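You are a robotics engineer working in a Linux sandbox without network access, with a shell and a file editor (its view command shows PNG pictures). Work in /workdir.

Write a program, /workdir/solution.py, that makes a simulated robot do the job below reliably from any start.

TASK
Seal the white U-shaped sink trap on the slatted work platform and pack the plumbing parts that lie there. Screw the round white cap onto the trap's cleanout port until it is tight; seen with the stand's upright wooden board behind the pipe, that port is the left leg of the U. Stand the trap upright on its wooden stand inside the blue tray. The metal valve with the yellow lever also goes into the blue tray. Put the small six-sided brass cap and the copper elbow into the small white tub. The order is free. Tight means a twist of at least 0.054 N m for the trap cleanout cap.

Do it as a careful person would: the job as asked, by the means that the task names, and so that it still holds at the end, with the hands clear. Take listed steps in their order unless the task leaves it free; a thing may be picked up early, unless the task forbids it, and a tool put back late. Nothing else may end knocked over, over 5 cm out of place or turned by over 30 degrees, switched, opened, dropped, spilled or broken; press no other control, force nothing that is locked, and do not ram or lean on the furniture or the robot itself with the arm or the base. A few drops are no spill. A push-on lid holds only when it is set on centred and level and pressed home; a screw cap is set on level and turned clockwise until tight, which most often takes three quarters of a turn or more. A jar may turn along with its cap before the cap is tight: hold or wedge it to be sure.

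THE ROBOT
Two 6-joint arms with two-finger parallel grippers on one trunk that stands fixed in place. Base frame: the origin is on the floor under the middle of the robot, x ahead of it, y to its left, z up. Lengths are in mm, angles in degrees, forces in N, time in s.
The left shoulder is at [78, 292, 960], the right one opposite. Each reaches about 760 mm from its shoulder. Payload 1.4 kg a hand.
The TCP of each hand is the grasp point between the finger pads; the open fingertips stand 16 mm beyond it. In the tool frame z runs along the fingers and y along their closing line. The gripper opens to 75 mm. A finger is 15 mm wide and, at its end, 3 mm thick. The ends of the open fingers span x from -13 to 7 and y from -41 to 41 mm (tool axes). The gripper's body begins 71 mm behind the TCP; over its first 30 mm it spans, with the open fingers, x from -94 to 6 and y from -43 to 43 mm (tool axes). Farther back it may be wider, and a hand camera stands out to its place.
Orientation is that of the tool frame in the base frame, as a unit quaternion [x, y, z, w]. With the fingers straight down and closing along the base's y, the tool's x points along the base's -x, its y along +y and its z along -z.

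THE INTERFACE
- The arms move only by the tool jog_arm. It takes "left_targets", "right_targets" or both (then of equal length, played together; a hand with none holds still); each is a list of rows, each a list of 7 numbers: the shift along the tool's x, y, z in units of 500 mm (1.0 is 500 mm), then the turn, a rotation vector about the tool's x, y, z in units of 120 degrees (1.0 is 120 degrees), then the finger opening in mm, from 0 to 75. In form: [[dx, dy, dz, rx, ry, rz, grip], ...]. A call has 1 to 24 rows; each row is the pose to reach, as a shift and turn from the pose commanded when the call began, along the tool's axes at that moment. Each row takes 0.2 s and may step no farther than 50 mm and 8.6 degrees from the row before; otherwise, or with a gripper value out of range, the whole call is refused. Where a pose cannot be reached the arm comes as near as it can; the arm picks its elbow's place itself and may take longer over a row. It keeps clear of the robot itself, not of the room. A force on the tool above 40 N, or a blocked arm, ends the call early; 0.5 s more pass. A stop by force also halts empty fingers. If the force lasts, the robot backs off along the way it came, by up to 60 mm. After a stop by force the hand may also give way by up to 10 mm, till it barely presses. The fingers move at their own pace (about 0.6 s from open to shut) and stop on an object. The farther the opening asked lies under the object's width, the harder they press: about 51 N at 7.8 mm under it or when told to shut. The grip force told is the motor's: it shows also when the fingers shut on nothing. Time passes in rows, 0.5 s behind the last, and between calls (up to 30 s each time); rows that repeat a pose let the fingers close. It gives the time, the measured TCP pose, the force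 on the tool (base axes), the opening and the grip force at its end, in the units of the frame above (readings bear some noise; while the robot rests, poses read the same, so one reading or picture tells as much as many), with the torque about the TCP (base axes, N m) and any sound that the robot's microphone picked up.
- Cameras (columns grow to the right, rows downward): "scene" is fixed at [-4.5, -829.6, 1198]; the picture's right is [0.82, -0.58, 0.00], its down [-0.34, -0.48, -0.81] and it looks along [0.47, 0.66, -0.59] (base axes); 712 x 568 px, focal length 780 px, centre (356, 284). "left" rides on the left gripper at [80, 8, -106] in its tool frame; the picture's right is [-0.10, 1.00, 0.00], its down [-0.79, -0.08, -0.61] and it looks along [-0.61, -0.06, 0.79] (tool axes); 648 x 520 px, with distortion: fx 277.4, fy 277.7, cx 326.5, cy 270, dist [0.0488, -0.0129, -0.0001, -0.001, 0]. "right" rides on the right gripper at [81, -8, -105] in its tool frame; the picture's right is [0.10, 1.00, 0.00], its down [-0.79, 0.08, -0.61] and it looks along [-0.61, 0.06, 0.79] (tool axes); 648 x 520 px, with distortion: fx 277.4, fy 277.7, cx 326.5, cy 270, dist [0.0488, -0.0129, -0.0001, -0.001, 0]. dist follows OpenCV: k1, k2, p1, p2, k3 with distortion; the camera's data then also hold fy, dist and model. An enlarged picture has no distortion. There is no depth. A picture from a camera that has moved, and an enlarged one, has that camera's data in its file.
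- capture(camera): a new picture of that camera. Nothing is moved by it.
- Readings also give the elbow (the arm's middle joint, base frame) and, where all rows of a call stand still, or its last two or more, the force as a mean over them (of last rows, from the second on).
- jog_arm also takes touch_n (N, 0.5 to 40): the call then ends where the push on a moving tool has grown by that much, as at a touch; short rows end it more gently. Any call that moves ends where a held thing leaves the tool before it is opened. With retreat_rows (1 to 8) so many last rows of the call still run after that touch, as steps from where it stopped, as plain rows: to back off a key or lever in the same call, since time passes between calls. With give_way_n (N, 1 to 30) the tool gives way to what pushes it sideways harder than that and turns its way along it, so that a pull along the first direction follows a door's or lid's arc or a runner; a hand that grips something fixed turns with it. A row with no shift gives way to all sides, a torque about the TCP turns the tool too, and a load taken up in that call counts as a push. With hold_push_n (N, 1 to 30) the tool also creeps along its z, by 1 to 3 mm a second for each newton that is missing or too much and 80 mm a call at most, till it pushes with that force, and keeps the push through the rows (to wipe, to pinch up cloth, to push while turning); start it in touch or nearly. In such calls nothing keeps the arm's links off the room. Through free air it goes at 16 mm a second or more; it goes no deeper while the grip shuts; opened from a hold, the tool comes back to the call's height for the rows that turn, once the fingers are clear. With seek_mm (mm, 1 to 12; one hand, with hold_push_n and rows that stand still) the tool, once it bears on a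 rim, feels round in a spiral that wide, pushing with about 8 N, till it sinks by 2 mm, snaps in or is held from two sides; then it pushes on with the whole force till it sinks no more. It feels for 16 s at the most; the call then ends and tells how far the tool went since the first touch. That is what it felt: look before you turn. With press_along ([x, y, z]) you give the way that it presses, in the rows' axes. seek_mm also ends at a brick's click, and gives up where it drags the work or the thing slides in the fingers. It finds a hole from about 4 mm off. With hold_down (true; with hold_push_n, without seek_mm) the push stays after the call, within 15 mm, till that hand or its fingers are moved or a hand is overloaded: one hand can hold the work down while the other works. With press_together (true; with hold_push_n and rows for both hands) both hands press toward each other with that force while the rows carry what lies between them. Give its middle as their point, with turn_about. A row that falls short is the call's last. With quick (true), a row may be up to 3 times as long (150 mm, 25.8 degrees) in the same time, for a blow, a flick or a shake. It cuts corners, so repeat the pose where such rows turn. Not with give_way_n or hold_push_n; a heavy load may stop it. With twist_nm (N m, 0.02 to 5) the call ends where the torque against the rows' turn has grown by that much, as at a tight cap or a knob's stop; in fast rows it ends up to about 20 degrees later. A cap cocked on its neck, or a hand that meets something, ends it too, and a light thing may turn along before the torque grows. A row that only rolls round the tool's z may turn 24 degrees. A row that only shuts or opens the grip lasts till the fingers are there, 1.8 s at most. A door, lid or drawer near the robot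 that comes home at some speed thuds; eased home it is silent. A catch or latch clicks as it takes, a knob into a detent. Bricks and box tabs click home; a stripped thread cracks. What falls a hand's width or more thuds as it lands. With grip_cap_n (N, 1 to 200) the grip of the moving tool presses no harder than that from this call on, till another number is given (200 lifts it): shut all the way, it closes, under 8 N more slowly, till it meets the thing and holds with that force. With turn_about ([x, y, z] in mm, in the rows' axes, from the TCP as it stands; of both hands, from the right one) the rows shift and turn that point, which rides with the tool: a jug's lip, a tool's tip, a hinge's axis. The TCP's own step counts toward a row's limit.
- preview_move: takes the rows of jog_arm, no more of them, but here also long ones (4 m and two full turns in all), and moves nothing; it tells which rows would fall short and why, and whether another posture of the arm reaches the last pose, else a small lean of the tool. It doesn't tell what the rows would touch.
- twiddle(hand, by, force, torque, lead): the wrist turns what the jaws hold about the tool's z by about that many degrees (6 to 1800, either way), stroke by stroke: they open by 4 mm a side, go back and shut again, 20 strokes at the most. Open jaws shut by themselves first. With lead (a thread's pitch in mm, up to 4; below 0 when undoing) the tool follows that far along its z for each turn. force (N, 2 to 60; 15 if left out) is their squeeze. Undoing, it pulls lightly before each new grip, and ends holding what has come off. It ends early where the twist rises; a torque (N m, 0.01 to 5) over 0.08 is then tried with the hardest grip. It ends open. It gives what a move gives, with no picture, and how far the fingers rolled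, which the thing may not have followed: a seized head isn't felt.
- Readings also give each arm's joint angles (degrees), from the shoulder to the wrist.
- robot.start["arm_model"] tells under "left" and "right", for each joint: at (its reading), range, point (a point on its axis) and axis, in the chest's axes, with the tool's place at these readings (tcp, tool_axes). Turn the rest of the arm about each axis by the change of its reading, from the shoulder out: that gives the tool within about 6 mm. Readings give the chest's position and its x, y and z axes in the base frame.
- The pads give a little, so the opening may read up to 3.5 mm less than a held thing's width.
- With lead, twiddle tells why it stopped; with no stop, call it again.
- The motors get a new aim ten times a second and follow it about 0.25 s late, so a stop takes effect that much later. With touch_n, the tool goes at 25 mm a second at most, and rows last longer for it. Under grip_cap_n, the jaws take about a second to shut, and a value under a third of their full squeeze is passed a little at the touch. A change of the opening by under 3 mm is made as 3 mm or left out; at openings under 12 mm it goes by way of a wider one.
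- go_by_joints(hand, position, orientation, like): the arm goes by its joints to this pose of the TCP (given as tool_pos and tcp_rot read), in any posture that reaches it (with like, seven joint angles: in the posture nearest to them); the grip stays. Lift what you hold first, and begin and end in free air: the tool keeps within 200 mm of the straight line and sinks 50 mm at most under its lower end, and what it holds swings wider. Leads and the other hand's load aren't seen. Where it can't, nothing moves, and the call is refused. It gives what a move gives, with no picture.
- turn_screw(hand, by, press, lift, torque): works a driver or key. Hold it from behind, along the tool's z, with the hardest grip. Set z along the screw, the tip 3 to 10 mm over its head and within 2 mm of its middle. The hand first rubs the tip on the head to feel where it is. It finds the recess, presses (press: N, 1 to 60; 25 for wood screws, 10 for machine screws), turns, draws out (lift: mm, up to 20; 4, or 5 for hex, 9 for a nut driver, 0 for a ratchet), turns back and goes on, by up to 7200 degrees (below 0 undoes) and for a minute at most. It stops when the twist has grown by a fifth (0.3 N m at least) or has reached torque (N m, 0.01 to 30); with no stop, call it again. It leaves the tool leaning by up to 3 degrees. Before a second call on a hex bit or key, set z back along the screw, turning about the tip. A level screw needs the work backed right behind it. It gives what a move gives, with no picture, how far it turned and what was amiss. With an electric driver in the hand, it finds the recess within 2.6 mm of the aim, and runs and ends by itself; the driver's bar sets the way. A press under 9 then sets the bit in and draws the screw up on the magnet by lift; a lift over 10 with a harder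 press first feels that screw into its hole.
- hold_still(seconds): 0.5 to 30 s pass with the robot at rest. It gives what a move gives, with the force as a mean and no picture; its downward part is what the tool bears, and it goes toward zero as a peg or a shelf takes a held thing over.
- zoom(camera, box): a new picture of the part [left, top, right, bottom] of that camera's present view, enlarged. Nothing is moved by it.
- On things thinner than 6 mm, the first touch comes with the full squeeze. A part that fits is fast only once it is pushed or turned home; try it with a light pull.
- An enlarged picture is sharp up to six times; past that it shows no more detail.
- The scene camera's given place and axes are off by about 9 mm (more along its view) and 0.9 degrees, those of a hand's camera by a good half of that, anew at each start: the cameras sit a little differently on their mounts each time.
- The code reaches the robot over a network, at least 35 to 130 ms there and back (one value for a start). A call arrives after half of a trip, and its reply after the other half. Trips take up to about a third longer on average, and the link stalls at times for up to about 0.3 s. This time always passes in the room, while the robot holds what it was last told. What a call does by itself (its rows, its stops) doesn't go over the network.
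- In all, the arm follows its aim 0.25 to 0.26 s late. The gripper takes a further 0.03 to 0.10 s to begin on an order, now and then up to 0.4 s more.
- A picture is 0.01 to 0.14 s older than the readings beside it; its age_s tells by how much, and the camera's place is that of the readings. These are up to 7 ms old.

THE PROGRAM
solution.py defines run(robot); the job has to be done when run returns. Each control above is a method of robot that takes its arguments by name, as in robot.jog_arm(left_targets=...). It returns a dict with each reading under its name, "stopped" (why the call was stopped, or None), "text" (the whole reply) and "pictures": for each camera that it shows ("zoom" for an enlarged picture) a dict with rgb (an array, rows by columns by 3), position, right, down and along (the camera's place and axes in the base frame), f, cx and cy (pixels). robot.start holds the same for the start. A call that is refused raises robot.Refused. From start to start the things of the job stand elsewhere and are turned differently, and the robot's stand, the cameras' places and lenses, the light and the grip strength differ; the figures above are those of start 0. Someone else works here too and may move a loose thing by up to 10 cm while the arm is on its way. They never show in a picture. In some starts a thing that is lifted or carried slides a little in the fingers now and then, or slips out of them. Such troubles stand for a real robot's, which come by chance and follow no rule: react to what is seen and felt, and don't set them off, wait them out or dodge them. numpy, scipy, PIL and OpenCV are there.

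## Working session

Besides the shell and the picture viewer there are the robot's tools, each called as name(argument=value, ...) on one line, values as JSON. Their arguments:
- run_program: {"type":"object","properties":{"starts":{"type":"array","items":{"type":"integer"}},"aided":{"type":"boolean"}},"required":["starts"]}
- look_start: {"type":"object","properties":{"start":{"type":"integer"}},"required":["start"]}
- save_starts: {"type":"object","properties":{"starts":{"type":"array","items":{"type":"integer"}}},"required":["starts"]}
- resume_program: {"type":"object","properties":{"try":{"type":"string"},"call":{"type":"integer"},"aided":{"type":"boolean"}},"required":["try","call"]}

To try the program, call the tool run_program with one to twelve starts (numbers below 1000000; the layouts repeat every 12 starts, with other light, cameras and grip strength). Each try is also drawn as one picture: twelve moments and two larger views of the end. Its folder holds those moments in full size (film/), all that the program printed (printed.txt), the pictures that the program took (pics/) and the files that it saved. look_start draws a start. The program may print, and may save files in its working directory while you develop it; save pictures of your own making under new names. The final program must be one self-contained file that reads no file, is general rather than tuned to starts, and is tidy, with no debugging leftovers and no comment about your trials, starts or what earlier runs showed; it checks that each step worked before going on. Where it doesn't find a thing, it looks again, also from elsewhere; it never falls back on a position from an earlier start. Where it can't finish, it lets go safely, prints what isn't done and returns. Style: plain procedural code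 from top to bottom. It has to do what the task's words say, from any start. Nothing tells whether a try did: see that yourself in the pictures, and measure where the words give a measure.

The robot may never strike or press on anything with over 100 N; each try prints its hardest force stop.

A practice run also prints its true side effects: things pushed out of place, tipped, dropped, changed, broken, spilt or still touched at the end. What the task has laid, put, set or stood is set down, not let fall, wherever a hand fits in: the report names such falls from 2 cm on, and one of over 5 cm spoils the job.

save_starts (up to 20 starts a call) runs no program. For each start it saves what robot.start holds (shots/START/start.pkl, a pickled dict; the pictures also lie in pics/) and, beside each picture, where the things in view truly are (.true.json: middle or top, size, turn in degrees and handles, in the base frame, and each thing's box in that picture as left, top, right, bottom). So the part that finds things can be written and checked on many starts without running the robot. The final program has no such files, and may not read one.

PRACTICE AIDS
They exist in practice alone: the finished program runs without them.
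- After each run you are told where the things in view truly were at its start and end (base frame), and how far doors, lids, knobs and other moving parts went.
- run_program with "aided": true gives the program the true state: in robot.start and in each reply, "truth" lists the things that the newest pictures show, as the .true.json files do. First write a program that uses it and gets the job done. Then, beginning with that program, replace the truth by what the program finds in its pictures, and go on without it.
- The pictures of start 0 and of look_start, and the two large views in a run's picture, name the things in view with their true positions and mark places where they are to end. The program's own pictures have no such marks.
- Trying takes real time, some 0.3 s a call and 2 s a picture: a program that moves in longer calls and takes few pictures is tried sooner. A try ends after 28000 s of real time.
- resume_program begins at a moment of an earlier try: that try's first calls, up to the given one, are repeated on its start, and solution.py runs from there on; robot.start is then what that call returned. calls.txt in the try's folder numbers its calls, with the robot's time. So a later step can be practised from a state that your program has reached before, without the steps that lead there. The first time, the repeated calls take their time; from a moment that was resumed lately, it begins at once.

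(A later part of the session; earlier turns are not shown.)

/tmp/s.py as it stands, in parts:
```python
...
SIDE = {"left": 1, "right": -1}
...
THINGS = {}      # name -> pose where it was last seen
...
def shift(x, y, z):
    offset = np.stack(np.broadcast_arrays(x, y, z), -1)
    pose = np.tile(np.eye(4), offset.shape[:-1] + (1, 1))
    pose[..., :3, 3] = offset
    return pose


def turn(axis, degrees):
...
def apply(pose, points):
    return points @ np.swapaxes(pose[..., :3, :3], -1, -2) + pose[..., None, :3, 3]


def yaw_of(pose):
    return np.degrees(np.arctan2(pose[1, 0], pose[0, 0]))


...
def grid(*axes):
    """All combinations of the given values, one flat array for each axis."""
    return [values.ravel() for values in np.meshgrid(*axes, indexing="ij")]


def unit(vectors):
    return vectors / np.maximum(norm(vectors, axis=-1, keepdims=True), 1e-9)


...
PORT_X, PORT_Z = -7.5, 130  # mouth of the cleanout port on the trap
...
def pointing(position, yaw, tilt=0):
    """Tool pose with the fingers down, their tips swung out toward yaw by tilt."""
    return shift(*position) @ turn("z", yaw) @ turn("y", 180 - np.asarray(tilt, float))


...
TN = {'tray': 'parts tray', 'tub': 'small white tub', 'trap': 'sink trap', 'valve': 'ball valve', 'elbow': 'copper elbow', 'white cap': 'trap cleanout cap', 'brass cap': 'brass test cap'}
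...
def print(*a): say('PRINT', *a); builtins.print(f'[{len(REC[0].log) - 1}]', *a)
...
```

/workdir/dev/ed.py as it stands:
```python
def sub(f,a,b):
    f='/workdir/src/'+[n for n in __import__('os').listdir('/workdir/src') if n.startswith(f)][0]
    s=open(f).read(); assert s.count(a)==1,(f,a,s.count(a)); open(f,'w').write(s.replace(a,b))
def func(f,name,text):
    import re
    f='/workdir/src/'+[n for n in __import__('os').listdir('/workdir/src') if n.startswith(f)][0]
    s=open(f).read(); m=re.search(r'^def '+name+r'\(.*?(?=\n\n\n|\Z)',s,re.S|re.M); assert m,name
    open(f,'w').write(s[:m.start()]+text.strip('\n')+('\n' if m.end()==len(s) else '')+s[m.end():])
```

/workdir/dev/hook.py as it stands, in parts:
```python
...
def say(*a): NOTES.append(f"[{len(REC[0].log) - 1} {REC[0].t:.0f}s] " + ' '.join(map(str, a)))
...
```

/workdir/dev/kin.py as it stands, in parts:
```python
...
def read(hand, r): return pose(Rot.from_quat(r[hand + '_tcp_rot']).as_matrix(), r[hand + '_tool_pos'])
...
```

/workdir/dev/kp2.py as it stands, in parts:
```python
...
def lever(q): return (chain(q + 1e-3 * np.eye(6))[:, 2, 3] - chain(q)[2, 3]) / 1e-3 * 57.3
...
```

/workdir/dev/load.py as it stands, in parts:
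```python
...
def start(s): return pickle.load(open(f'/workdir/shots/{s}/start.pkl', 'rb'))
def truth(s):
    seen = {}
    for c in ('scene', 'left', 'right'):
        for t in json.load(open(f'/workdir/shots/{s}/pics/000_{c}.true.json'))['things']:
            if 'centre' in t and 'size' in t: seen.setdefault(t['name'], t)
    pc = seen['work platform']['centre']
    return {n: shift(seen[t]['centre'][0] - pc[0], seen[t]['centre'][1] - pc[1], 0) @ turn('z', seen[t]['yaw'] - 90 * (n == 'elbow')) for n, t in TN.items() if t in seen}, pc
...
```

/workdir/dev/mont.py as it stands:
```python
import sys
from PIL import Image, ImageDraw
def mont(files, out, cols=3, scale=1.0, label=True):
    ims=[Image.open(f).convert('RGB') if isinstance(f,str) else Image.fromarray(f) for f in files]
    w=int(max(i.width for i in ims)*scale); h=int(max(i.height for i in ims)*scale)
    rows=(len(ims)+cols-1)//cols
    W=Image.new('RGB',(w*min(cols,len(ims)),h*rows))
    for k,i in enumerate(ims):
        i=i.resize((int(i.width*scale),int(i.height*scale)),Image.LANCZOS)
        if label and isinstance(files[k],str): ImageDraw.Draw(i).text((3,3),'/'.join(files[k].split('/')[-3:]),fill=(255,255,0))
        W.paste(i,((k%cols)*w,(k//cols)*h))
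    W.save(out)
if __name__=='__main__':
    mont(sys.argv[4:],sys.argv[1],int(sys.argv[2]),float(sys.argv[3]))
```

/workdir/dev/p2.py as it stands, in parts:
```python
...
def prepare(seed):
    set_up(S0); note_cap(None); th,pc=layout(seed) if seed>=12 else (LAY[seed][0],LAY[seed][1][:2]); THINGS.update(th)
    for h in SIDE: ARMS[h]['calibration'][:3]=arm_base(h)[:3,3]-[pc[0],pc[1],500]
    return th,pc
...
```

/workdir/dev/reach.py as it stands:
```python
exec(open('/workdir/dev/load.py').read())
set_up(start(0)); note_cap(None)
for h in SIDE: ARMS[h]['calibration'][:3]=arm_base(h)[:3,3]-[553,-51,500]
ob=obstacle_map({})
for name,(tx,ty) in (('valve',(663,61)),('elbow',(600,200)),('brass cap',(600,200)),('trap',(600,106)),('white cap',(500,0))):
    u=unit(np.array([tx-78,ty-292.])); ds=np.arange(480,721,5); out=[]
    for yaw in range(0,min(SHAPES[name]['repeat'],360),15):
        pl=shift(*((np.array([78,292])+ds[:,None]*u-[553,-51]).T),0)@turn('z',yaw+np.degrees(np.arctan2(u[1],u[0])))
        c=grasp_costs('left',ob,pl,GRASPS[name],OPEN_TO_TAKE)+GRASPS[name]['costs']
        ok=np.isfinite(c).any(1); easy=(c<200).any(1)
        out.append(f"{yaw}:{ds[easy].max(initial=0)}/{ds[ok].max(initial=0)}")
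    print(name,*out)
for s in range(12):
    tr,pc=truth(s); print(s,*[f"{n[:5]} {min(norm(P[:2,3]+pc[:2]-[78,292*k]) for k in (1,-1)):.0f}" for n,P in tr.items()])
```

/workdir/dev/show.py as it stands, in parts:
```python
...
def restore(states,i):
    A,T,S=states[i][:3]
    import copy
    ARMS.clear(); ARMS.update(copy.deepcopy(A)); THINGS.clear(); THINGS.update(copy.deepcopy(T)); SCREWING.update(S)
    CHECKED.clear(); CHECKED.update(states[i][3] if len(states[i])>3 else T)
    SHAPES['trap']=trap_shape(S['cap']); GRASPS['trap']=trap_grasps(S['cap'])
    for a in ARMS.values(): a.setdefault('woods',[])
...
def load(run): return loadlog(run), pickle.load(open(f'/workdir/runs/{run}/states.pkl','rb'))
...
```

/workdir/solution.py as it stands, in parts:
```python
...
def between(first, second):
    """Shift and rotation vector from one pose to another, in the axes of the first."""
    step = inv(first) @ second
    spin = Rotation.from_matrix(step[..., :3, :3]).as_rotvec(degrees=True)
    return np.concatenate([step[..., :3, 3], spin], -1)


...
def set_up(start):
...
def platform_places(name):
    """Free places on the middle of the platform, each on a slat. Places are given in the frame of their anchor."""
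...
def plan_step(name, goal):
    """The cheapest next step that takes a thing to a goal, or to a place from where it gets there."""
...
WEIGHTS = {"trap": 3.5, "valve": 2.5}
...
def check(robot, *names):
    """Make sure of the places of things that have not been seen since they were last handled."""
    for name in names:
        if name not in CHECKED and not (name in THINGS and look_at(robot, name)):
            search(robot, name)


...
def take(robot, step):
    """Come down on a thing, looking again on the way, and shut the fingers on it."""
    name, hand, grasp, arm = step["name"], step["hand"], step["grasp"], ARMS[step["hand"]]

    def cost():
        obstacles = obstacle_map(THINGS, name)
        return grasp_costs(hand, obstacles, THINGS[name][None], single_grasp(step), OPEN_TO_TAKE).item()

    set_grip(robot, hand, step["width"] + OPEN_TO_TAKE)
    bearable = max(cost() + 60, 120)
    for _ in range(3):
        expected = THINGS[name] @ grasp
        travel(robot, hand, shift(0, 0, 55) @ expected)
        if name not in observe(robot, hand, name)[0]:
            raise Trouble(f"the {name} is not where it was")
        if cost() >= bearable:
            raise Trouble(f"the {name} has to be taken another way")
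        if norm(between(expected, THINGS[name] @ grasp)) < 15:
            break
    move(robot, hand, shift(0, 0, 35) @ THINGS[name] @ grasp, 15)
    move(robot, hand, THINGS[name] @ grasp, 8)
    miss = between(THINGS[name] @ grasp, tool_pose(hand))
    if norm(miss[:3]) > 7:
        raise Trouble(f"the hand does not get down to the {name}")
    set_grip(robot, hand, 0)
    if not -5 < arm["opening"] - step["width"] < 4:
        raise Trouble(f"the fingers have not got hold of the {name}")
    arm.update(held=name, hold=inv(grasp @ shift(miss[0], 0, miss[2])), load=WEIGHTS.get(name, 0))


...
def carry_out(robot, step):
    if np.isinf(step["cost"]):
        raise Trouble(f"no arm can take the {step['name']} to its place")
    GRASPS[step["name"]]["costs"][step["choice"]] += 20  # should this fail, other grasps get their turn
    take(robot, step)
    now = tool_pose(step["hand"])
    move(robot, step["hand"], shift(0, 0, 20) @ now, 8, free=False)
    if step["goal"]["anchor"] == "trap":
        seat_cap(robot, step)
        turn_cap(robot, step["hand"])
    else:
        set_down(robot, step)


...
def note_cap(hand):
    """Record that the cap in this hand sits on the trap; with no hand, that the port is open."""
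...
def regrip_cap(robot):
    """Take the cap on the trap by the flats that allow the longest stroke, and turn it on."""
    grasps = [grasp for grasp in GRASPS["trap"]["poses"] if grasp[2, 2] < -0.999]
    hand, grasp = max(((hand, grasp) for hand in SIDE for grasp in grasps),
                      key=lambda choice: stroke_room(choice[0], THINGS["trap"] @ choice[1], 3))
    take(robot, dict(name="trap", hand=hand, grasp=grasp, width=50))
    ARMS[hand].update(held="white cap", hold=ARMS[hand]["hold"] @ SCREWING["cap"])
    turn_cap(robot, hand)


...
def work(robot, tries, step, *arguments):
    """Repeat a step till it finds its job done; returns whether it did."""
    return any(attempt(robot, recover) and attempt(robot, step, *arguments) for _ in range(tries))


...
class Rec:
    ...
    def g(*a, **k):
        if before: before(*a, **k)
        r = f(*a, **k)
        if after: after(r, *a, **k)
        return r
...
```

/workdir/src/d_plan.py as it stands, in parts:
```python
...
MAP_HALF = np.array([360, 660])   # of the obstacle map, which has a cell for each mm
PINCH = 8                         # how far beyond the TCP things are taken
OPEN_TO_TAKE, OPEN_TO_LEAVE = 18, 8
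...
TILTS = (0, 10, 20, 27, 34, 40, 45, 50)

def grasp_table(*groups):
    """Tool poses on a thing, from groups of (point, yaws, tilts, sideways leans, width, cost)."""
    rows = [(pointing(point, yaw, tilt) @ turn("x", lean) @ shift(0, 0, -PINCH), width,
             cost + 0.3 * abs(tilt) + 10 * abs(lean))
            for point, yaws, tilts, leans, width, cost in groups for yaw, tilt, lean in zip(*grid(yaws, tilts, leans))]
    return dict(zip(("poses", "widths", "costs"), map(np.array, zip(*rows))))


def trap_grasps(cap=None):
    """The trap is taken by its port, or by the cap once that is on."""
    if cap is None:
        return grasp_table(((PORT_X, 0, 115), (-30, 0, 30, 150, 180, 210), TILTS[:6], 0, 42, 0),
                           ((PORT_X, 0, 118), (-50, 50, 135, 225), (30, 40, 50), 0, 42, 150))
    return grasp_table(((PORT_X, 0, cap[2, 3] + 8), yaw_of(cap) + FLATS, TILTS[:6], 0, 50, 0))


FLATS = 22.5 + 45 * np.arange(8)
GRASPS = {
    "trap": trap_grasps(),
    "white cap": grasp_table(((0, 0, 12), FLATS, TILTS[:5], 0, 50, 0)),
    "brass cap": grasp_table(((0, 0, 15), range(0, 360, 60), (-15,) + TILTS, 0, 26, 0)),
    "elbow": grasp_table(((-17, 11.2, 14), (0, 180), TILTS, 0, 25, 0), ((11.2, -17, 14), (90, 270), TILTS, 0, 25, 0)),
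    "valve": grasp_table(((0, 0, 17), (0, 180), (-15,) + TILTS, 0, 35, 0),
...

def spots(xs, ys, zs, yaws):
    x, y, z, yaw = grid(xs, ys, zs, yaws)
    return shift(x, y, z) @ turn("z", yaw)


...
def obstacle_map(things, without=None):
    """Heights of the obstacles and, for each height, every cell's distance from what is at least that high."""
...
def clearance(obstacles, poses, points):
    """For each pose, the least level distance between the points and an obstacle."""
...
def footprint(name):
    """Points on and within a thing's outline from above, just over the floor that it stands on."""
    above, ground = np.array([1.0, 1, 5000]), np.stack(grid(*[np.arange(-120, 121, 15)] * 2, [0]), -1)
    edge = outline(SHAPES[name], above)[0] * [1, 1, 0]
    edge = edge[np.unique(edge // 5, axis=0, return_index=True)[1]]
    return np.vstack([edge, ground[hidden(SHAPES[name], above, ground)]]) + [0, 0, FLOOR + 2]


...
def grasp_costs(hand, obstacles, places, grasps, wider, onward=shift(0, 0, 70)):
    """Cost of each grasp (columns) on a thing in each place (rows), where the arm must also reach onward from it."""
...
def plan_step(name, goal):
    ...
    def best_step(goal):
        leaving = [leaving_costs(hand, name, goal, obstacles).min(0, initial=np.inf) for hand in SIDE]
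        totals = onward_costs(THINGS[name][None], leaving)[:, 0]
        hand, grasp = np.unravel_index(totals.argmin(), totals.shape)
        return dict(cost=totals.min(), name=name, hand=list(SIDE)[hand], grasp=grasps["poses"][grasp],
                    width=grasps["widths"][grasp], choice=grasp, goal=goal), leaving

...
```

```bash
cd /workdir; cat dev/rep.py | head -20; cat > dev/far.py <<'E'
# feasibility of the far valve poses with the calibrations found in earlier runs
exec(open('/workdir/dev/show.py').read().split("if __name__")[0])
import glob,os
ob=obstacle_map({})
for r in sorted(glob.glob('/workdir/runs/01[78]_*')+glob.glob('/workdir/runs/025_*')):
    run=os.path.basename(r); log,states=load(run); i=max(states); restore(states,i)
    offs=[]
    for j in states:
        for t in log[j][2].get('truth') or []:
            if t['name']==TN['tub'] and 'centre' in t and 'tub' in states[j][1]: offs.append(states[j][1]['tub'][:2,3]-t['centre'][:2])
    off=np.median(offs,axis=0); out=[]
    for (x,y,yaw) in ((663,61,-121),(634,32,-2),(639,58,179)):
        u=unit(np.array([x-78,y-292.])); ds=np.arange(-40,61,1)
        pl=shift(*((np.array([x,y])+off+ds[:,None]*u).T),0)@turn('z',yaw)
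        c=grasp_costs('left',ob,pl,GRASPS['valve'],OPEN_TO_TAKE)+GRASPS['valve']['costs']
        out.append(f"margin {ds[np.isfinite(c).any(1)].max(initial=-99)} cost {c[40].min():.0f}")
    print(run,*out,sep=' | ')
E
python dev/far.py
```

```text
exec(open('/workdir/dev/load.py').read())
def loadlog(run):
    log = pickle.load(open(f'/workdir/runs/{run}/log.pkl', 'rb'))
    for name, kw, r in log:
        if isinstance(r, dict):
            for p in (r.get('pictures') or {}).values():
                if p['rgb'].ndim < 3: p['rgb'] = cv2.imdecode(p['rgb'], 1)
    return log
def tposes(r, pc):
    out = {}
    for t in r.get('truth') or []:
        for n, tn in TN.items():
            if t['name'] == tn and 'centre' in t:
                out[n] = shift(t['centre'][0] - pc[0], t['centre'][1] - pc[1], t['foot_top_z'][0] - 500) @ turn('z', t['yaw'] - 90 * (n == 'elbow'))
    return out
def yaw_of(T): return np.degrees(np.arctan2(T[1, 0], T[0, 0]))
def replay(run):
    log = loadlog(run); pc = truth(int(run.split('start')[1]) % 12)[1]
    set_up(log[0][2])
    class R:
017_start24 | margin 33 cost 271 | margin 32 cost 33 | margin 40 cost 25
017_start25 | margin 20 cost 273 | margin 20 cost 35 | margin 28 cost 34
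017_start26 | margin 22 cost 273 | margin 22 cost 35 | margin 30 cost 33
017_start27 | margin 19 cost 274 | margin 19 cost 36 | margin 27 cost 34
017_start28 | margin 24 cost 272 | margin 24 cost 35 | margin 32 cost 33
017_start29 | margin 24 cost 272 | margin 24 cost 34 | margin 31 cost 33
017_start30 | margin 15 cost 275 | margin 15 cost 37 | margin 22 cost 35
017_start31 | margin 16 cost 275 | margin 18 cost 36 | margin 25 cost 34
017_start32 | margin 3 cost 287 | margin 5 cost 45 | margin 12 cost 38
017_start33 | margin 25 cost 272 | margin 25 cost 34 | margin 33 cost 33
017_start34 | margin 30 cost 271 | margin 30 cost 34 | margin 38 cost 26
017_start35 | margin 31 cost 271 | margin 30 cost 33 | margin 38 cost 26
018_start36 | margin 30 cost 271 | margin 29 cost 34 | margin 37 cost 27
018_start37 | margin 17 cost 274 | margin 17 cost 37 | margin 24 cost 34
018_start38 | margin 20 cost 273 | margin 20 cost 35 | margin 28 cost 34
018_start39 | margin 15 cost 275 | margin 16 cost 36 | margin 24 cost 34
018_start40 | margin 19 cost 274 | margin 19 cost 36 | margin 27 cost 34
018_start41 | margin 24 cost 272 | margin 25 cost 34 | margin 32 cost 33
018_start42 | margin 15 cost 275 | margin 16 cost 37 | margin 23 cost 35
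018_start43 | margin 17 cost 274 | margin 18 cost 36 | margin 25 cost 34
018_start44 | margin -1 cost inf | margin 2 cost 51 | margin 9 cost 40
018_start45 | margin 28 cost 272 | margin 28 cost 34 | margin 36 cost 29
018_start46 | margin 28 cost 272 | margin 27 cost 34 | margin 35 cost 29
018_start47 | margin 35 cost 271 | margin 34 cost 30 | margin 42 cost 23
025_start48 | margin 34 cost 271 | margin 33 cost 33 | margin 41 cost 24
025_start49 | margin 17 cost 274 | margin 18 cost 36 | margin 25 cost 34
025_start50 | margin 17 cost 274 | margin 18 cost 36 | margin 25 cost 34
025_start51 | margin 19 cost 274 | margin 19 cost 36 | margin 27 cost 34
025_start53 | margin 21 cost 273 | margin 21 cost 35 | margin 28 cost 34
025_start56 | margin -1 cost inf | margin 1 cost 61 | margin 8 cost 41
025_start57 | margin 28 cost 272 | margin 28 cost 34 | margin 36 cost 29
025_start59 | margin 33 cost 271 | margin 32 cost 33 | margin 40 cost 24
```

```bash
cd /workdir; python - <<'E'
exec(open('dev/ed.py').read())
func('d','grasp_table','''
def grasp_table(*groups):
    """Tool poses on a thing, from groups of (point, yaws, tilts, width, cost, how far beyond the TCP the point is)."""
    rows = [(pointing(point, yaw, tilt) @ shift(0, 0, -beyond), width, cost + 0.3 * abs(tilt))
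            for point, yaws, tilts, width, cost, beyond in groups for yaw, tilt in zip(*grid(yaws, tilts))]
    return dict(zip(("poses", "widths", "costs"), map(np.array, zip(*rows))))
''')
func('d','trap_grasps','''
def trap_grasps(cap=None):
    """The trap is taken by its port, or by the cap once that is on."""
    if cap is None:
        return grasp_table(((PORT_X, 0, 115), (-30, 0, 30, 150, 180, 210), TILTS[:6], 42, 0, PINCH),
                           ((PORT_X, 0, 118), (-50, 50, 135, 225), (30, 40, 50), 42, 150, PINCH))
    return grasp_table(((PORT_X, 0, cap[2, 3] + 8), yaw_of(cap) + FLATS, TILTS[:6], 50, 0, PINCH))
''')
s=open('src/d_plan.py').read()
a=s.index('    "white cap": grasp_table('); b=s.index('}\n\n\ndef spots')
s=s[:a]+'''    "white cap": grasp_table(((0, 0, 12), FLATS, TILTS[:5], 50, 0, PINCH)),
    "brass cap": grasp_table(((0, 0, 15), range(0, 360, 60), (-15,) + TILTS, 26, 0, PINCH)),
    "elbow": grasp_table(((-17, 11.2, 14), (0, 180), TILTS, 25, 0, PINCH),
                         ((11.2, -17, 14), (90, 270), TILTS, 25, 0, PINCH)),
    "valve": grasp_table(((0, 0, 17), (0, 180), (-15,) + TILTS, 35, 0, PINCH),
                         *[((x, 0, 17), (0, 180), TILTS, 27, 15, PINCH) for x in (-33, 33)],
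                         *[((x, 0, 17), (0, 180), (45, 50), 27, 200, STRETCH + 3) for x in (-33, 33)],
                         ((17, 0, 50), (90, 270), (10, 25, 40, 50, 55, 60), 50, 250, PINCH),
                         ((17, 0, 50), (90, 270), (50, 55, 60), 50, 330, STRETCH)),
'''+s[b:]
s=s.replace('''PINCH = 8                         # how far beyond the TCP things are taken''','''PINCH, STRETCH = 8, 13            # how far beyond the TCP things are taken: as a rule, and at the edge of reach''')
open('src/d_plan.py','w').write(s)
E
./mk.sh; python dev/reach.py 2>&1 | cut -c1-420 | head -1; python dev/far.py | grep -E "44|56|32|43"; python - <<'E'
import pickle
s=pickle.load(open('/workdir/shots/0/start.pkl','rb'))
print([j['range'] for j in s['arm_model']['left']['joints']] if 'joints' in s['arm_model']['left'] else s['arm_model']['left'])
E
```

```text
1666 solution.py
valve 0:645/655 15:635/645 30:620/625 45:585/590 60:540/615 75:495/640 90:480/650 105:495/650 120:540/635 135:585/610 150:620/625 165:640/645 180:645/655 195:635/645 210:620/625 225:585/610 240:540/635 255:495/650 270:480/650 285:495/635 300:540/615 315:585/595 330:620/625 345:640/645
017_start28 | margin 30 cost 272 | margin 32 cost 35 | margin 40 cost 33
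017_start29 | margin 30 cost 272 | margin 32 cost 34 | margin 40 cost 33
017_start32 | margin 9 cost 287 | margin 13 cost 45 | margin 20 cost 38
018_start39 | margin 21 cost 275 | margin 25 cost 36 | margin 32 cost 34
018_start42 | margin 21 cost 275 | margin 24 cost 37 | margin 32 cost 35
018_start43 | margin 23 cost 274 | margin 26 cost 36 | margin 34 cost 34
018_start44 | margin 5 cost 362 | margin 11 cost 51 | margin 18 cost 40
018_start45 | margin 33 cost 272 | margin 37 cost 34 | margin 44 cost 29
018_start46 | margin 34 cost 271 | margin 35 cost 34 | margin 43 cost 29
025_start56 | margin 5 cost 362 | margin 9 cost 61 | margin 17 cost 41
025_start57 | margin 33 cost 272 | margin 37 cost 34 | margin 44 cost 29
{'at': [22.53, 35.48, 0.0, 105.35, 38.09, 90.33, 22.37], 'range': [[-148.0, 173.0], [-88.0, 118.0], [0.0, 0.0], [2.0, 175.0], [-88.0, 88.0], [2.0, 178.0], [-118.0, 118.0]], 'point': [[60.0, 300.0, -40.9], [78.5, 292.3, 0.0], [78.5, 292.3, 0.0], [220.0, 233.6, 215.0], [405.9, 156.5, 62.9], [443.7, 140.9, -10.3], [407.9, 155.9, -46.3]], 'axis': [[0.0, 0.0, -1.0], [0.3831, 0.9237, 0.0], [0.0, 0.0, 0.0], [0.3831, 0.9237, 0.0], [0.3831, 0.9237, 0.0], [0.9235, -0.383, 0.0188], [-0.0196, 0.0019, 0.9998]], 'slides': [False, False, False, False, False, False, False], 'tcp': [366.5, 155.8, -178.2], 'tool_axes': [[-0.9998, 0.0026, -0.0196], [0.0026, 1.0, -0.0019], [0.0196, -0.0019, -0.9998]]}
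```

```bash
cd /workdir; cat dev/p2.py; python - <<'E'
exec(open('/workdir/dev/load.py').read())
for s in range(12):
    tr,pc=truth(s); print(s,pc[:2],*[f"{n[:5]} ({P[0,3]:.0f},{P[1,3]:.0f})" for n,P in sorted(tr.items())])
E
```

```text
# offline planner on random layouts: p2.py first last [v]
exec(open('/workdir/dev/load.py').read())
LAY=[truth(s) for s in range(12)]
REACH={'valve':635,'tray':580,'tub':570,'trap':560,'elbow':560,'brass cap':560,'white cap':500}
def layout(seed):
    rng=np.random.default_rng(seed); pc=np.array([rng.choice([453,503,553]),rng.choice([-1,-51,-101])]); th={}
    for n in ('tray','trap','tub','valve','white cap','elbow','brass cap'):
        for _ in range(999):
            tr,q=LAY[rng.integers(12)]
            if n not in tr: continue
            p=tr[n][:2,3]+q[:2]+rng.uniform(-50,50,2); P=shift(*(p-pc),0)@turn('z',rng.uniform(-180,180)); f=apply(P,footprint(n))
            if abs(f[:,0]).max()>166 or abs(f[:,1]).max()>495 or norm([p[0]-78,abs(p[1])-292])>REACH[n] or p[0]<300: continue
            if not th or clearance(obstacle_map(th),P[None],footprint(n))[0]>(25 if n!='tray' else 0): th[n]=P; break
        else: return layout(seed+100000)
    return th,pc
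def tilt_of(G): return round(np.degrees(np.arccos(np.clip(-G[2,2],-1,1))))
OUT=[]
def check(*a): pass
def carry_out(robot,step):
    n,h,goal=step['name'],step['hand'],step['goal']
    if np.isinf(step['cost']): OUT.append(f'{n} IMPOSSIBLE'); raise Trouble()
    c=leaving_costs(h,n,goal,obstacle_map(THINGS,n),single_grasp(step))[:,0]; pl=goal['places'][c.argmin()]
    OUT.append(f"{n[:5]}:{h[0]}{step['cost']:.0f}t{tilt_of(step['grasp'])}"+('>' if goal['anchor'] is None else f"f{pl[2,3]-3:.0f}" if goal['anchor']!='trap' and pl[2,3]>3 else ''))
    THINGS[n]=THINGS.get(goal['anchor'],np.eye(4))@pl
    if goal['anchor']=='trap':
        OUT.append(f"screw{screwing_cost(THINGS['trap'][None])[0]:.0f}")
        del THINGS[n]; cap=shift(PORT_X,0,PORT_Z)@turn('z',10); SHAPES['trap']=trap_shape(cap); GRASPS['trap']=trap_grasps(cap); SCREWING.update(cap=cap,tight=True)
    elif pl[2,3]>3: THINGS[n]=upright(THINGS[n],3)
def prepare(seed):
    set_up(S0); note_cap(None); th,pc=layout(seed) if seed>=12 else (LAY[seed][0],LAY[seed][1][:2]); THINGS.update(th)
    for h in SIDE: ARMS[h]['calibration'][:3]=arm_base(h)[:3,3]-[pc[0],pc[1],500]
    return th,pc
S0=start(0)
if __name__=='__main__':
  for seed in (range(int(sys.argv[1]),int(sys.argv[2])) if sys.argv[1]!='l' else map(int,sys.argv[2:])):
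    th,pc=prepare(seed); OUT.clear(); t0=time.time(); small='elbow','brass cap'; bad=False
    for job in ((pack_step,small,small),(pack_step,['valve'],['trap']),(seal_step,),(pack_step,['trap'],['valve'])):
        try:
            if not any(job[0](None,*job[1:]) for _ in range(6)): OUT.append('LOOP'); bad=True
        except Trouble: bad=True
    print(seed,'BAD' if bad else '',*OUT,f'{time.time()-t0:.0f}s',flush=True)
    if bad: print('    ',{n:(*(P[:2,3]+pc).round().astype(int).tolist(),round(yaw_of(P))) for n,P in th.items()},pc)
0 [503.0, -51.0] brass (-147,277) elbow (-132,195) trap (-52,-54) tray (78,-340) tub (133,311) valve (61,175) white (-83,81)
1 [503.0, -51.0] brass (-51,185) elbow (-34,408) trap (38,-57) tray (80,-214) tub (91,301) valve (62,101) white (-83,81)
2 [503.0, -1.0] brass (41,199) elbow (-59,352) trap (65,-10) tray (-31,-215) tub (80,406) valve (23,131) white (-83,81)
3 [503.0, -1.0] brass (-67,230) elbow (-134,319) trap (-78,-56) tray (51,-364) tub (58,354) valve (86,175) white (-83,81)
4 [503.0, -51.0] brass (5,126) elbow (-60,431) trap (-4,-50) tray (-78,-256) tub (53,427) valve (136,109) white (-83,81)
5 [503.0, -51.0] brass (-144,136) elbow (-127,216) trap (92,-55) tray (-37,-319) tub (115,308) valve (20,151) white (-83,81)
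6 [503.0, -51.0] brass (7,142) elbow (-132,281) trap (11,-101) tray (15,-347) tub (23,323) valve (131,83) white (-83,81)
7 [553.0, -101.0] brass (-42,181) elbow (-68,284) trap (-90,-50) tray (91,-239) tub (78,408) valve (110,162) white (-83,81)
8 [503.0, -1.0] brass (-141,196) elbow (-59,213) trap (-2,-58) tray (53,-376) tub (52,303) valve (80,106) white (-83,81)
9 [503.0, -101.0] brass (-91,154) elbow (-97,276) trap (47,3) tray (-75,-342) tub (-15,300) valve (-14,201) white (-83,81)
10 [453.0, -101.0] brass (-149,297) elbow (-78,209) trap (58,-4) tray (83,-235) tub (-40,379) valve (110,193) white (-83,81)
11 [453.0, -51.0] brass (-148,175) elbow (-118,428) trap (-68,-65) tray (26,-277) tub (-108,315) valve (96,204) white (-83,81)
```

```bash
cd /workdir; cat > dev/p3.py <<'E'
# layouts drawn from the ranges seen in the platform frame, with no reach filter
src=open('/workdir/dev/p2.py').read()
exec(src.split("if __name__")[0])
RANGE={'tray':((-85,95),(-380,-210)),'trap':((-95,95),(-105,5)),'tub':((-115,135),(295,430)),'valve':((-20,140),(80,210)),'white cap':((-83,-83),(81,81)),'elbow':((-140,-30),(190,435)),'brass cap':((-150,45),(120,300))}
def layout(seed):
    rng=np.random.default_rng(seed); pc=np.array([rng.choice([453,503,553],p=[.17,.66,.17]),rng.choice([-1,-51,-101],p=[.25,.5,.25])]); th={}
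    for n in ('white cap','tray','trap','tub','valve','elbow','brass cap'):
        for _ in range(999):
            P=shift(*[rng.uniform(*r) for r in RANGE[n]],0)@turn('z',rng.uniform(-180,180)); f=apply(P,footprint(n))
            if abs(f[:,0]).max()>180 or abs(f[:,1]).max()>500: continue
            if not th or clearance(obstacle_map(th),P[None],footprint(n))[0]>20: th[n]=P; break
        else: return layout(seed+100000)
    return th,pc
def dist(P,pc): return norm([P[0,3]+pc[0]-78,abs(P[1,3]+pc[1])-292])
if __name__=='__main__' and sys.argv[1]=='quick':
    ds=[]; bad=[]; lever=0; N=400
    for seed in range(12,12+N):
        th,pc=prepare(seed); ob=obstacle_map(THINGS,'valve'); ds.append([dist(th[n],pc) for n in ('valve','tub','trap','tray')])
        c=min((grasp_costs(h,ob,th['valve'][None],GRASPS['valve'],OPEN_TO_TAKE)+GRASPS['valve']['costs']).min() for h in SIDE)
        lever+=200<c<np.inf
        if np.isinf(c): bad.append((seed,round(ds[-1][0])))
    ds=np.array(ds); print(np.percentile(ds,[50,75,90,95,99],axis=0).round()); print(len(bad)/N,lever/N,bad); print('far tubs',[(12+i,round(d)) for i,d in enumerate(ds[:,1]) if d>565])
elif __name__=='__main__':
    exec("if 1:"+src.split("if __name__=='__main__':")[1])
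E
time python dev/p3.py quick
```

```text
[[525. 442. 495. 433.]
 [569. 502. 534. 465.]
 [597. 541. 563. 491.]
 [615. 553. 578. 505.]
 [641. 592. 614. 532.]]
0.03 0.24 [(13, 619), (24, 573), (28, 666), (61, 605), (141, 578), (147, 661), (175, 596), (194, 650), (197, 647), (217, 602), (229, 629), (305, 576)]
far tubs [(17, 568), (31, 589), (79, 571), (110, 572), (134, 593), (174, 597), (208, 598), (260, 571), (262, 589), (287, 574), (289, 604), (373, 580), (405, 592)]
real	5m40.053s
user	5m29.665s
sys	0m1.013s
```

```bash
cd /workdir; python - <<'E'
exec(open('dev/ed.py').read())
s=open('src/d_plan.py').read()
a=s.index('def grasp_table('); b=s.index('def spots')
s=s[:a]+'''def pinches(point, yaws, tilts, width, cost=0, beyond=PINCH, skews=0):
    """Tool poses on a thing before and after the fingers shut; fingers that come askew turn the thing square."""
    return [(*(pointing(point, [yaw + skew, yaw], tilt) @ shift(0, 0, -beyond)), width, cost + 0.3 * abs(tilt))
            for yaw, tilt, skew in zip(*grid(yaws, tilts, skews))]


def grasp_table(*groups):
    return dict(zip(("poses", "squared", "widths", "costs"), map(np.array, zip(*sum(groups, [])))))


def trap_grasps(cap=None):
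    """The trap is taken by its port, or by the cap once that is on."""
    if cap is None:
        return grasp_table(pinches((PORT_X, 0, 115), (-30, 0, 30, 150, 180, 210), TILTS[:6], 42),
                           pinches((PORT_X, 0, 118), (-50, 50, 135, 225), (30, 40, 50), 42, 150))
    return grasp_table(pinches((PORT_X, 0, cap[2, 3] + 8), yaw_of(cap) + FLATS, TILTS[:6], 50))


def valve_grasps():
    """The valve is taken by its body or an end; failing that, lengthwise by its stem and lever."""
    groups = [pinches((0, 0, 17), (0, 180), (-15,) + TILTS, 35),
              pinches((17, 0, 50), (90, 270), (10, 25, 40, 50, 55, 60), 50, 250),
              pinches((17, 0, 50), (90, 270), (50, 55, 60), 50, 330, STRETCH)]
    for end in (-33, 0, 17), (33, 0, 17):
        groups += [pinches(end, (0, 180), TILTS, 27, 15),
                   pinches(end, (0, 180), TILTS, 27, 150, skews=(-18, 18)),
                   pinches(end, (0, 180), (45, 50), 27, 200, STRETCH + 3, skews=(-18, 0, 18))]
    return grasp_table(*groups)


FLATS = 22.5 + 45 * np.arange(8)
GRASPS = {
    "trap": trap_grasps(),
    "valve": valve_grasps(),
    "white cap": grasp_table(pinches((0, 0, 12), FLATS, TILTS[:5], 50)),
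    "brass cap": grasp_table(pinches((0, 0, 15), range(0, 360, 60), (-15,) + TILTS, 26)),
    "elbow": grasp_table(pinches((-17, 11.2, 14), (0, 180), TILTS, 25), pinches((11.2, -17, 14), (90, 270), TILTS, 25)),
}


'''+s[b:]
open('src/d_plan.py','w').write(s)
sub('f','''    GRASPS[step["name"]]["costs"][step["choice"]] += 20  # should this fail, other grasps get their turn
    take(robot, step)
''','''    GRASPS[step["name"]]["costs"][step["choice"]] += 20  # should this fail, other grasps get their turn
    take(robot, step)
''')
sub('f','''    arm.update(held=name, hold=inv(grasp @ shift(miss[0], 0, miss[2])), load=WEIGHTS.get(name, 0))''',
'''    step["grasp"] = step["squared"]
    arm.update(held=name, hold=inv(step["grasp"] @ shift(miss[0], 0, miss[2])), load=WEIGHTS.get(name, 0))''')
sub('f','''dict(name="trap", hand=hand, grasp=grasp, width=50)''','''dict(name="trap", hand=hand, grasp=grasp, squared=grasp, width=50)''')
sub('d','''                    width=grasps["widths"][grasp], choice=grasp, goal=goal), leaving''','''                    squared=grasps["squared"][grasp], width=grasps["widths"][grasp], choice=grasp, goal=goal), leaving''')
E
./mk.sh; awk 'length>120 {print FILENAME":"FNR": "length}' src/*.py; python dev/reach.py 2>&1 | cut -c1-420 | head -1; python -c "
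from solution import *
print({n:len(g['poses']) for n,g in GRASPS.items()})"
```

```text
1677 solution.py
valve 0:645/655 15:640/650 30:635/645 45:615/625 60:585/615 75:540/640 90:505/650 105:540/650 120:585/635 135:615/625 150:635/645 165:640/650 180:645/655 195:640/650 210:635/645 225:615/625 240:585/635 255:540/650 270:505/650 285:540/635 300:585/615 315:615/625 330:635/645 345:640/650Traceback (most recent call last):
  File "<string>", line 3, in <module>
    print({n:len(g['poses']) for n,g in GRASPS.items()})
    ~~~~~^^^^^^^^^^^^^^^^^^^^^^^^^^^^^^^^^^^^^^^^^^^^^^^
  File "/workdir/solution.py", line 1628, in print
    def print(*a): say('PRINT', *a); builtins.print(f'[{len(REC[0].log) - 1}]', *a)
                   ~~~^^^^^^^^^^^^^
  File "/workdir/solution.py", line 1627, in say
    def say(*a): NOTES.append(f"[{len(REC[0].log) - 1} {REC[0].t:.0f}s] " + ' '.join(map(str, a)))
                                      ^^^^^^^^^^
AttributeError: 'NoneType' object has no attribute 'log'
```

```bash
cd /workdir; cat > /tmp/exp_lean.py <<'E'
def tr(robot,name):
    t=[t for t in robot.truth or [] if t['name']==TN[name] and 'centre' in t]
    return t and (t[0]['centre'],t[0]['yaw'],t[0].get('tilt',0))
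def run(robot):
    set_up(robot.start); note_cap(None); work(robot,2,survey)
    rng=np.random.default_rng(int(abs(robot.start['left_tool_pos'][0]*10+robot.start['right_tool_pos'][1]*10)))
    G=GRASPS['valve']; base=G['costs'].copy(); skew=abs(G['poses']-G['squared']).max((1,2))>0.01
    fam=np.where(G['widths']==50,np.where(base>320,'leverS','lever'),np.where(base>200,np.where(skew,'skewS','endS'),np.where(skew,'skew','')))
    count=dict(leverS=0,lever=-1,skewS=0,endS=0.9,skew=-0.5); name='valve'
    for k in range(9):
        def cycle(robot):
            check(robot,name); G['costs']=np.array([300*count.get(f,9) for f in fam])+rng.uniform(0,60,len(fam))+400
            goal=platform_places(name); P=goal['places']; goal['costs']=goal['costs']+rng.uniform(0,40,len(P))+100*(P[:,0,3]<20)+100*(abs(P[:,1,3]-150)>120)
            step=plan_step(name,goal); g=step['grasp']; f=fam[step['choice']]; count[f]=count.get(f,9)+1
            before=tr(robot,name); say('FAMILY',f)
            carry_out(robot,step); est=THINGS[name]; t=tr(robot,name); check(robot,name)
            print(f,'tilt',round(np.degrees(np.arccos(-g[2,2]))),'off',between(est,THINGS[name])[[0,1,5]].round(),'tipped',t and t[2])
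            return True
        work(robot,1,cycle)
        if (tr(robot,name) or [0,0,0])[2]>20: break
    work(robot,1,withdraw)
E
cat src/[a-z]_*.py /tmp/exp_lean.py dev/hook.py > solution.py; python -c "import solution"
```

```text
(no output)
```

run_program(starts=[4,19,30,33,34,35], aided=true)

```text
start 4: the program ran to its end; ended at 372 s after 185 calls; force stops 0; side effects: none; picture: runs/027_start4/film.png
truly, at the start (base frame, mm): sink trap middle [499.0, -101.0, 565.0], turned -102.0 degrees; parts tray top [425.0, -307.0, 503.0], turned 3.0 degrees; brass test cap middle [508.0, 75.0, 510.0], turned 35.0 degrees; small white tub middle [556.0, 376.0, 525.0], turned -149.0 degrees; copper elbow middle [443.0, 380.0, 512.0], turned 140.0 degrees; ball valve middle [639.0, 58.0, 522.0], turned 179.0 degrees; parts tray middle [425.0, -307.0, 530.0], turned 3.0 degrees; trap cleanout cap middle [420.0, 30.0, 509.0], turned 0.0 degrees; ball valve lever middle [624.0, 58.0, 548.0], turned to -0.0 degrees (shut 90.0, open 0.0); work platform middle [503.0, -51.0, 460.0], turned 90.0 degrees
truly, at the end (base frame, mm): sink trap middle [499.0, -101.0, 565.0], turned -102.0 degrees; parts tray top [425.0, -307.0, 503.0], turned 3.0 degrees; brass test cap middle [508.0, 75.0, 510.0], turned 35.0 degrees; small white tub middle [556.0, 376.0, 525.0], turned -149.0 degrees; copper elbow middle [443.0, 380.0, 512.0], turned 140.0 degrees; ball valve middle [551.0, 200.0, 522.0], turned -158.0 degrees; parts tray middle [425.0, -307.0, 530.0], turned 3.0 degrees
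truly, parts that move: ball valve lever turns from 90 (shut) to 0 (open) degrees: -0 at the start, -0 to -0 on the way, -0 at the end; inner pantry tall right door turns from 0 (shut) to 95 (open) degrees: 0 at the start, 0 to 0 on the way, 0 at the end; work platform far legs turns from 0 (shut) to 104 (open) degrees: -0 at the start, -0 to -0 on the way, -0 at the end
[41] skew tilt 40 off [ 1. -1. -1.] tipped 0
[59] lever tilt 25 off [-1.  0. -1.] tipped 0
[77] skewS tilt 45 off [-2.  1.  2.] tipped 0
[95] lever tilt 50 off [ 2. -0.  0.] tipped 0
[111] leverS tilt 55 off [ 1. -2.  3.] tipped 0
[130] skew tilt 27 off [-0. -0. -0.] tipped 0
[150] endS tilt 50 off [-1. -0.  2.] tipped 0
[166] leverS tilt 50 off [-0.  1.  1.] tipped 0
[184] lever tilt 40 off [ 1. -3. -0.] tipped 0
turned 0 tight False real 606 cpu 67

start 19: the program ran to its end; ended at 400 s after 206 calls; force stops 0; side effects: none; picture: runs/027_start19/film.png
truly, at the start (base frame, mm): sink trap middle [463.0, -151.0, 565.0], turned -106.0 degrees; parts tray top [644.0, -340.0, 503.0], turned 179.0 degrees; brass test cap middle [511.0, 80.0, 510.0], turned 71.0 degrees; small white tub middle [631.0, 307.0, 525.0], turned 31.0 degrees; copper elbow middle [485.0, 183.0, 512.0], turned 54.0 degrees; ball valve middle [663.0, 61.0, 522.0], turned -121.0 degrees; parts tray middle [644.0, -340.0, 530.0], turned 179.0 degrees; trap cleanout cap middle [470.0, -20.0, 509.0], turned 0.0 degrees; ball valve lever middle [655.0, 48.0, 548.0], turned to 0.0 degrees (shut 90.0, open 0.0); work platform middle [553.0, -101.0, 460.0], turned 90.0 degrees
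truly, at the end (base frame, mm): sink trap middle [463.0, -151.0, 565.0], turned -106.0 degrees; parts tray top [644.0, -340.0, 503.0], turned 179.0 degrees; brass test cap middle [511.0, 80.0, 510.0], turned 71.0 degrees; small white tub middle [631.0, 307.0, 525.0], turned 31.0 degrees; copper elbow middle [485.0, 183.0, 512.0], turned 54.0 degrees; ball valve middle [604.0, 130.0, 522.0], turned 23.0 degrees; parts tray middle [644.0, -340.0, 530.0], turned 179.0 degrees
truly, parts that move: ball valve lever turns from 90 (shut) to 0 (open) degrees: 0 at the start, 0 to 0 on the way, 0 at the end; inner pantry tall right door turns from 0 (shut) to 95 (open) degrees: 0 at the start, 0 to 0 on the way, 0 at the end
[51] lever tilt 60 off [-1. -1. -1.] tipped 0
[70] lever tilt 50 off [-1. -0. -1.] tipped 0
[88] leverS tilt 60 off [ 2. -0.  0.] tipped 0
[109] skewS tilt 50 off [1. 0. 5.] tipped 0
[129] skew tilt 34 off [ 7. -0.  1.] tipped 0
[147] skew tilt 34 off [ 5.  0. -0.] tipped 0
[166] endS tilt 45 off [0. 1. 1.] tipped 0
[186] skewS tilt 45 off [ 2. -2.  1.] tipped 0
[204] skew tilt 34 off [4. 0. 0.] tipped 0
turned 0 tight False real 644 cpu 68

start 30: the program ran to its end; ended at 401 s after 203 calls; force stops 0; side effects: none; picture: runs/027_start30/film.png
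truly, at the start (base frame, mm): sink trap middle [514.0, -152.0, 565.0], turned 117.0 degrees; parts tray top [518.0, -398.0, 503.0], turned 172.0 degrees; brass test cap middle [510.0, 91.0, 510.0], turned 110.0 degrees; small white tub middle [526.0, 272.0, 525.0], turned 33.0 degrees; copper elbow middle [371.0, 230.0, 512.0], turned -153.0 degrees; ball valve middle [634.0, 32.0, 522.0], turned -2.0 degrees; parts tray middle [518.0, -398.0, 530.0], turned 172.0 degrees; trap cleanout cap middle [420.0, 30.0, 509.0], turned 0.0 degrees; ball valve lever middle [649.0, 31.0, 548.0], turned to 0.0 degrees (shut 90.0, open 0.0); work platform middle [503.0, -51.0, 460.0], turned 90.0 degrees
truly, at the end (base frame, mm): sink trap middle [514.0, -152.0, 565.0], turned 117.0 degrees; parts tray top [518.0, -398.0, 503.0], turned 172.0 degrees; brass test cap middle [510.0, 91.0, 510.0], turned 110.0 degrees; small white tub middle [526.0, 272.0, 525.0], turned 33.0 degrees; copper elbow middle [371.0, 230.0, 512.0], turned -153.0 degrees; ball valve middle [597.0, 145.0, 522.0], turned 111.0 degrees; parts tray middle [518.0, -398.0, 530.0], turned 172.0 degrees
truly, parts that move: ball valve lever turns from 90 (shut) to 0 (open) degrees: 0 at the start, 0 to 0 on the way, 0 at the end; inner pantry tall right door turns from 0 (shut) to 95 (open) degrees: 0 at the start, 0 to 0 on the way, 0 at the end; inner pantry tall left door turns from 0 (shut) to 95 (open) degrees: 0 at the start, 0 to 0 on the way, 0 at the end
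[39] skew tilt 50 off [-2.  0. -1.] tipped 0
[57] skewS tilt 45 off [ 1. -0. -0.] tipped 0
[77] skew tilt 40 off [-4. -1.  1.] tipped 0
[96] endS tilt 45 off [-1. -3. -1.] tipped 0
[116] skewS tilt 45 off [-2. -2. -1.] tipped 0
[135] skew tilt 27 off [-2. -1. -1.] tipped 0
[159] skewS tilt 50 off [ 1. -1.  1.] tipped 0
[178] endS tilt 45 off [-1. -0. -0.] tipped 0
[201] lever tilt 40 off [ 2.  1. -1.] tipped 0
turned 0 tight False real 679 cpu 63

start 33: the program ran to its end; ended at 403 s after 196 calls; force stops 0; side effects: none; picture: runs/027_start33/film.png
truly, at the start (base frame, mm): sink trap middle [550.0, -98.0, 565.0], turned 65.0 degrees; parts tray top [428.0, -443.0, 503.0], turned 73.0 degrees; brass test cap middle [412.0, 53.0, 510.0], turned 144.0 degrees; small white tub middle [488.0, 199.0, 525.0], turned 89.0 degrees; copper elbow middle [406.0, 175.0, 512.0], turned -5.0 degrees; ball valve middle [489.0, 100.0, 522.0], turned -176.0 degrees; parts tray middle [428.0, -443.0, 530.0], turned 73.0 degrees; ball valve lever middle [474.0, 99.0, 548.0], turned to 0.0 degrees (shut 90.0, open 0.0); trap cleanout cap middle [420.0, -20.0, 509.0], turned 0.0 degrees; work platform middle [503.0, -101.0, 460.0], turned 90.0 degrees
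truly, at the end (base frame, mm): sink trap middle [550.0, -98.0, 565.0], turned 65.0 degrees; parts tray top [428.0, -443.0, 503.0], turned 73.0 degrees; brass test cap middle [412.0, 53.0, 510.0], turned 144.0 degrees; small white tub middle [488.0, 199.0, 525.0], turned 89.0 degrees; copper elbow middle [406.0, 175.0, 512.0], turned -5.0 degrees; ball valve middle [599.0, 115.0, 522.0], turned -68.0 degrees; parts tray middle [428.0, -443.0, 530.0], turned 73.0 degrees
truly, parts that move: ball valve lever turns from 90 (shut) to 0 (open) degrees: 0 at the start, 0 to 0 on the way, 0 at the end; inner pantry tall right door turns from 0 (shut) to 95 (open) degrees: 0 at the start, 0 to 0 on the way, 0 at the end; inner pantry tall left door turns from 0 (shut) to 95 (open) degrees: 0 at the start, 0 to 0 on the way, 0 at the end
[37] lever tilt 60 off [ 0. -0. -2.] tipped 0
[62] skew tilt 40 off [6. 4. 1.] tipped 0
[81] lever tilt 25 off [-2.  0. -0.] tipped 0
[100] skewS tilt 50 off [0. 1. 3.] tipped 0
[118] skew tilt 27 off [-5. -1.  1.] tipped 0
[136] skewS tilt 45 off [-7. -2.  3.] tipped 0
[154] endS tilt 45 off [-1. -2.  1.] tipped 0
[172] lever tilt 40 off [-1.  2.  0.] tipped 0
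[194] leverS tilt 50 off [-2. -1.  0.] tipped 0
turned 0 tight False real 662 cpu 65

start 34: the program ran to its end; ended at 400 s after 193 calls; force stops 0; side effects: none; picture: runs/027_start34/film.png
truly, at the start (base frame, mm): sink trap middle [511.0, -105.0, 565.0], turned 42.0 degrees; parts tray top [536.0, -336.0, 503.0], turned 8.0 degrees; brass test cap middle [304.0, 196.0, 510.0], turned -27.0 degrees; small white tub middle [413.0, 278.0, 525.0], turned -27.0 degrees; copper elbow middle [375.0, 108.0, 512.0], turned -129.0 degrees; ball valve middle [563.0, 92.0, 522.0], turned -157.0 degrees; parts tray middle [536.0, -336.0, 530.0], turned 8.0 degrees; ball valve lever middle [549.0, 86.0, 548.0], turned to -0.0 degrees (shut 90.0, open 0.0); trap cleanout cap middle [370.0, -20.0, 509.0], turned 0.0 degrees; work platform middle [453.0, -101.0, 460.0], turned 90.0 degrees
truly, at the end (base frame, mm): sink trap middle [511.0, -105.0, 565.0], turned 42.0 degrees; parts tray top [536.0, -336.0, 503.0], turned 8.0 degrees; brass test cap middle [304.0, 196.0, 510.0], turned -27.0 degrees; small white tub middle [413.0, 278.0, 525.0], turned -27.0 degrees; copper elbow middle [375.0, 108.0, 512.0], turned -129.0 degrees; ball valve middle [508.0, 105.0, 522.0], turned 1.0 degrees; parts tray middle [536.0, -336.0, 530.0], turned 8.0 degrees
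truly, parts that move: ball valve lever turns from 90 (shut) to 0 (open) degrees: -0 at the start, -0 to -0 on the way, 0 at the end; inner pantry tall right door turns from 0 (shut) to 95 (open) degrees: 0 at the start, 0 to 0 on the way, 0 at the end; inner pantry tall left door turns from 0 (shut) to 95 (open) degrees: 0 at the start, 0 to 0 on the way, 0 at the end
[28] Trouble: the valve is not where it was
[55] skew tilt 50 off [ 2. -1. -0.] tipped 0
[79] lever tilt 60 off [ 0. -4.  1.] tipped 0
[100] skewS tilt 45 off [-1.  2. -0.] tipped 0
[119] skew tilt 34 off [ 3.  0. -1.] tipped 0
[139] leverS tilt 55 off [ 0. -1.  2.] tipped 0
[149] Trouble: the left arm was held up (stopped in row 6 (left hand): the held thing left the tool; the commanded pose is now the measured one)
[172] lever tilt 25 off [2. 3. 2.] tipped 0
[191] skewS tilt 45 off [7. 1. 1.] tipped 0
turned 0 tight False real 664 cpu 73

start 35: the program ran to its end; ended at 380 s after 189 calls; force stops 0; side effects: none; picture: runs/027_start35/film.png
truly, at the start (base frame, mm): sink trap middle [385.0, -116.0, 565.0], turned -12.0 degrees; parts tray top [479.0, -328.0, 503.0], turned 13.0 degrees; brass test cap middle [305.0, 124.0, 510.0], turned -97.0 degrees; small white tub middle [345.0, 264.0, 525.0], turned 0.0 degrees; copper elbow middle [335.0, 377.0, 513.0], turned 46.0 degrees; ball valve middle [549.0, 153.0, 522.0], turned 98.0 degrees; parts tray middle [479.0, -328.0, 530.0], turned 13.0 degrees; ball valve lever middle [547.0, 168.0, 548.0], turned to 0.0 degrees (shut 90.0, open 0.0); trap cleanout cap middle [370.0, 30.0, 509.0], turned 0.0 degrees; work platform middle [453.0, -51.0, 460.0], turned 90.0 degrees
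truly, at the end (base frame, mm): sink trap middle [385.0, -116.0, 565.0], turned -12.0 degrees; parts tray top [479.0, -328.0, 503.0], turned 13.0 degrees; brass test cap middle [305.0, 124.0, 510.0], turned -97.0 degrees; small white tub middle [345.0, 264.0, 525.0], turned 0.0 degrees; copper elbow middle [335.0, 377.0, 513.0], turned 46.0 degrees; ball valve middle [547.0, 87.0, 522.0], turned -67.0 degrees; parts tray middle [479.0, -328.0, 530.0], turned 13.0 degrees
truly, parts that move: ball valve lever turns from 90 (shut) to 0 (open) degrees: 0 at the start, 0 to 0 on the way, 0 at the end; inner pantry tall right door turns from 0 (shut) to 95 (open) degrees: 0 at the start, 0 to 0 on the way, 0 at the end; inner pantry tall left door turns from 0 (shut) to 95 (open) degrees: 0 at the start, 0 to 0 on the way, 0 at the end
[38] lever tilt 40 off [-1.  1. -1.] tipped 0
[57] skew tilt 34 off [ 3.  1. -1.] tipped 0
[76] leverS tilt 60 off [ 1. -0. -2.] tipped 0
[95] skewS tilt 50 off [-1. -2. -1.] tipped 0
[113] lever tilt 50 off [-2.  1. -1.] tipped 0
[134] skew tilt 50 off [ 1. -1. -1.] tipped 0
[145] Trouble: the left arm was held up (stopped in row 3 (left hand): the held thing left the tool; the commanded pose is now the measured one)
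[170] skewS tilt 50 off [ 3. -0.  0.] tipped 0
[188] lever tilt 55 off [-2. -4.  1.] tipped 0
turned 0 tight False real 565 cpu 74
```

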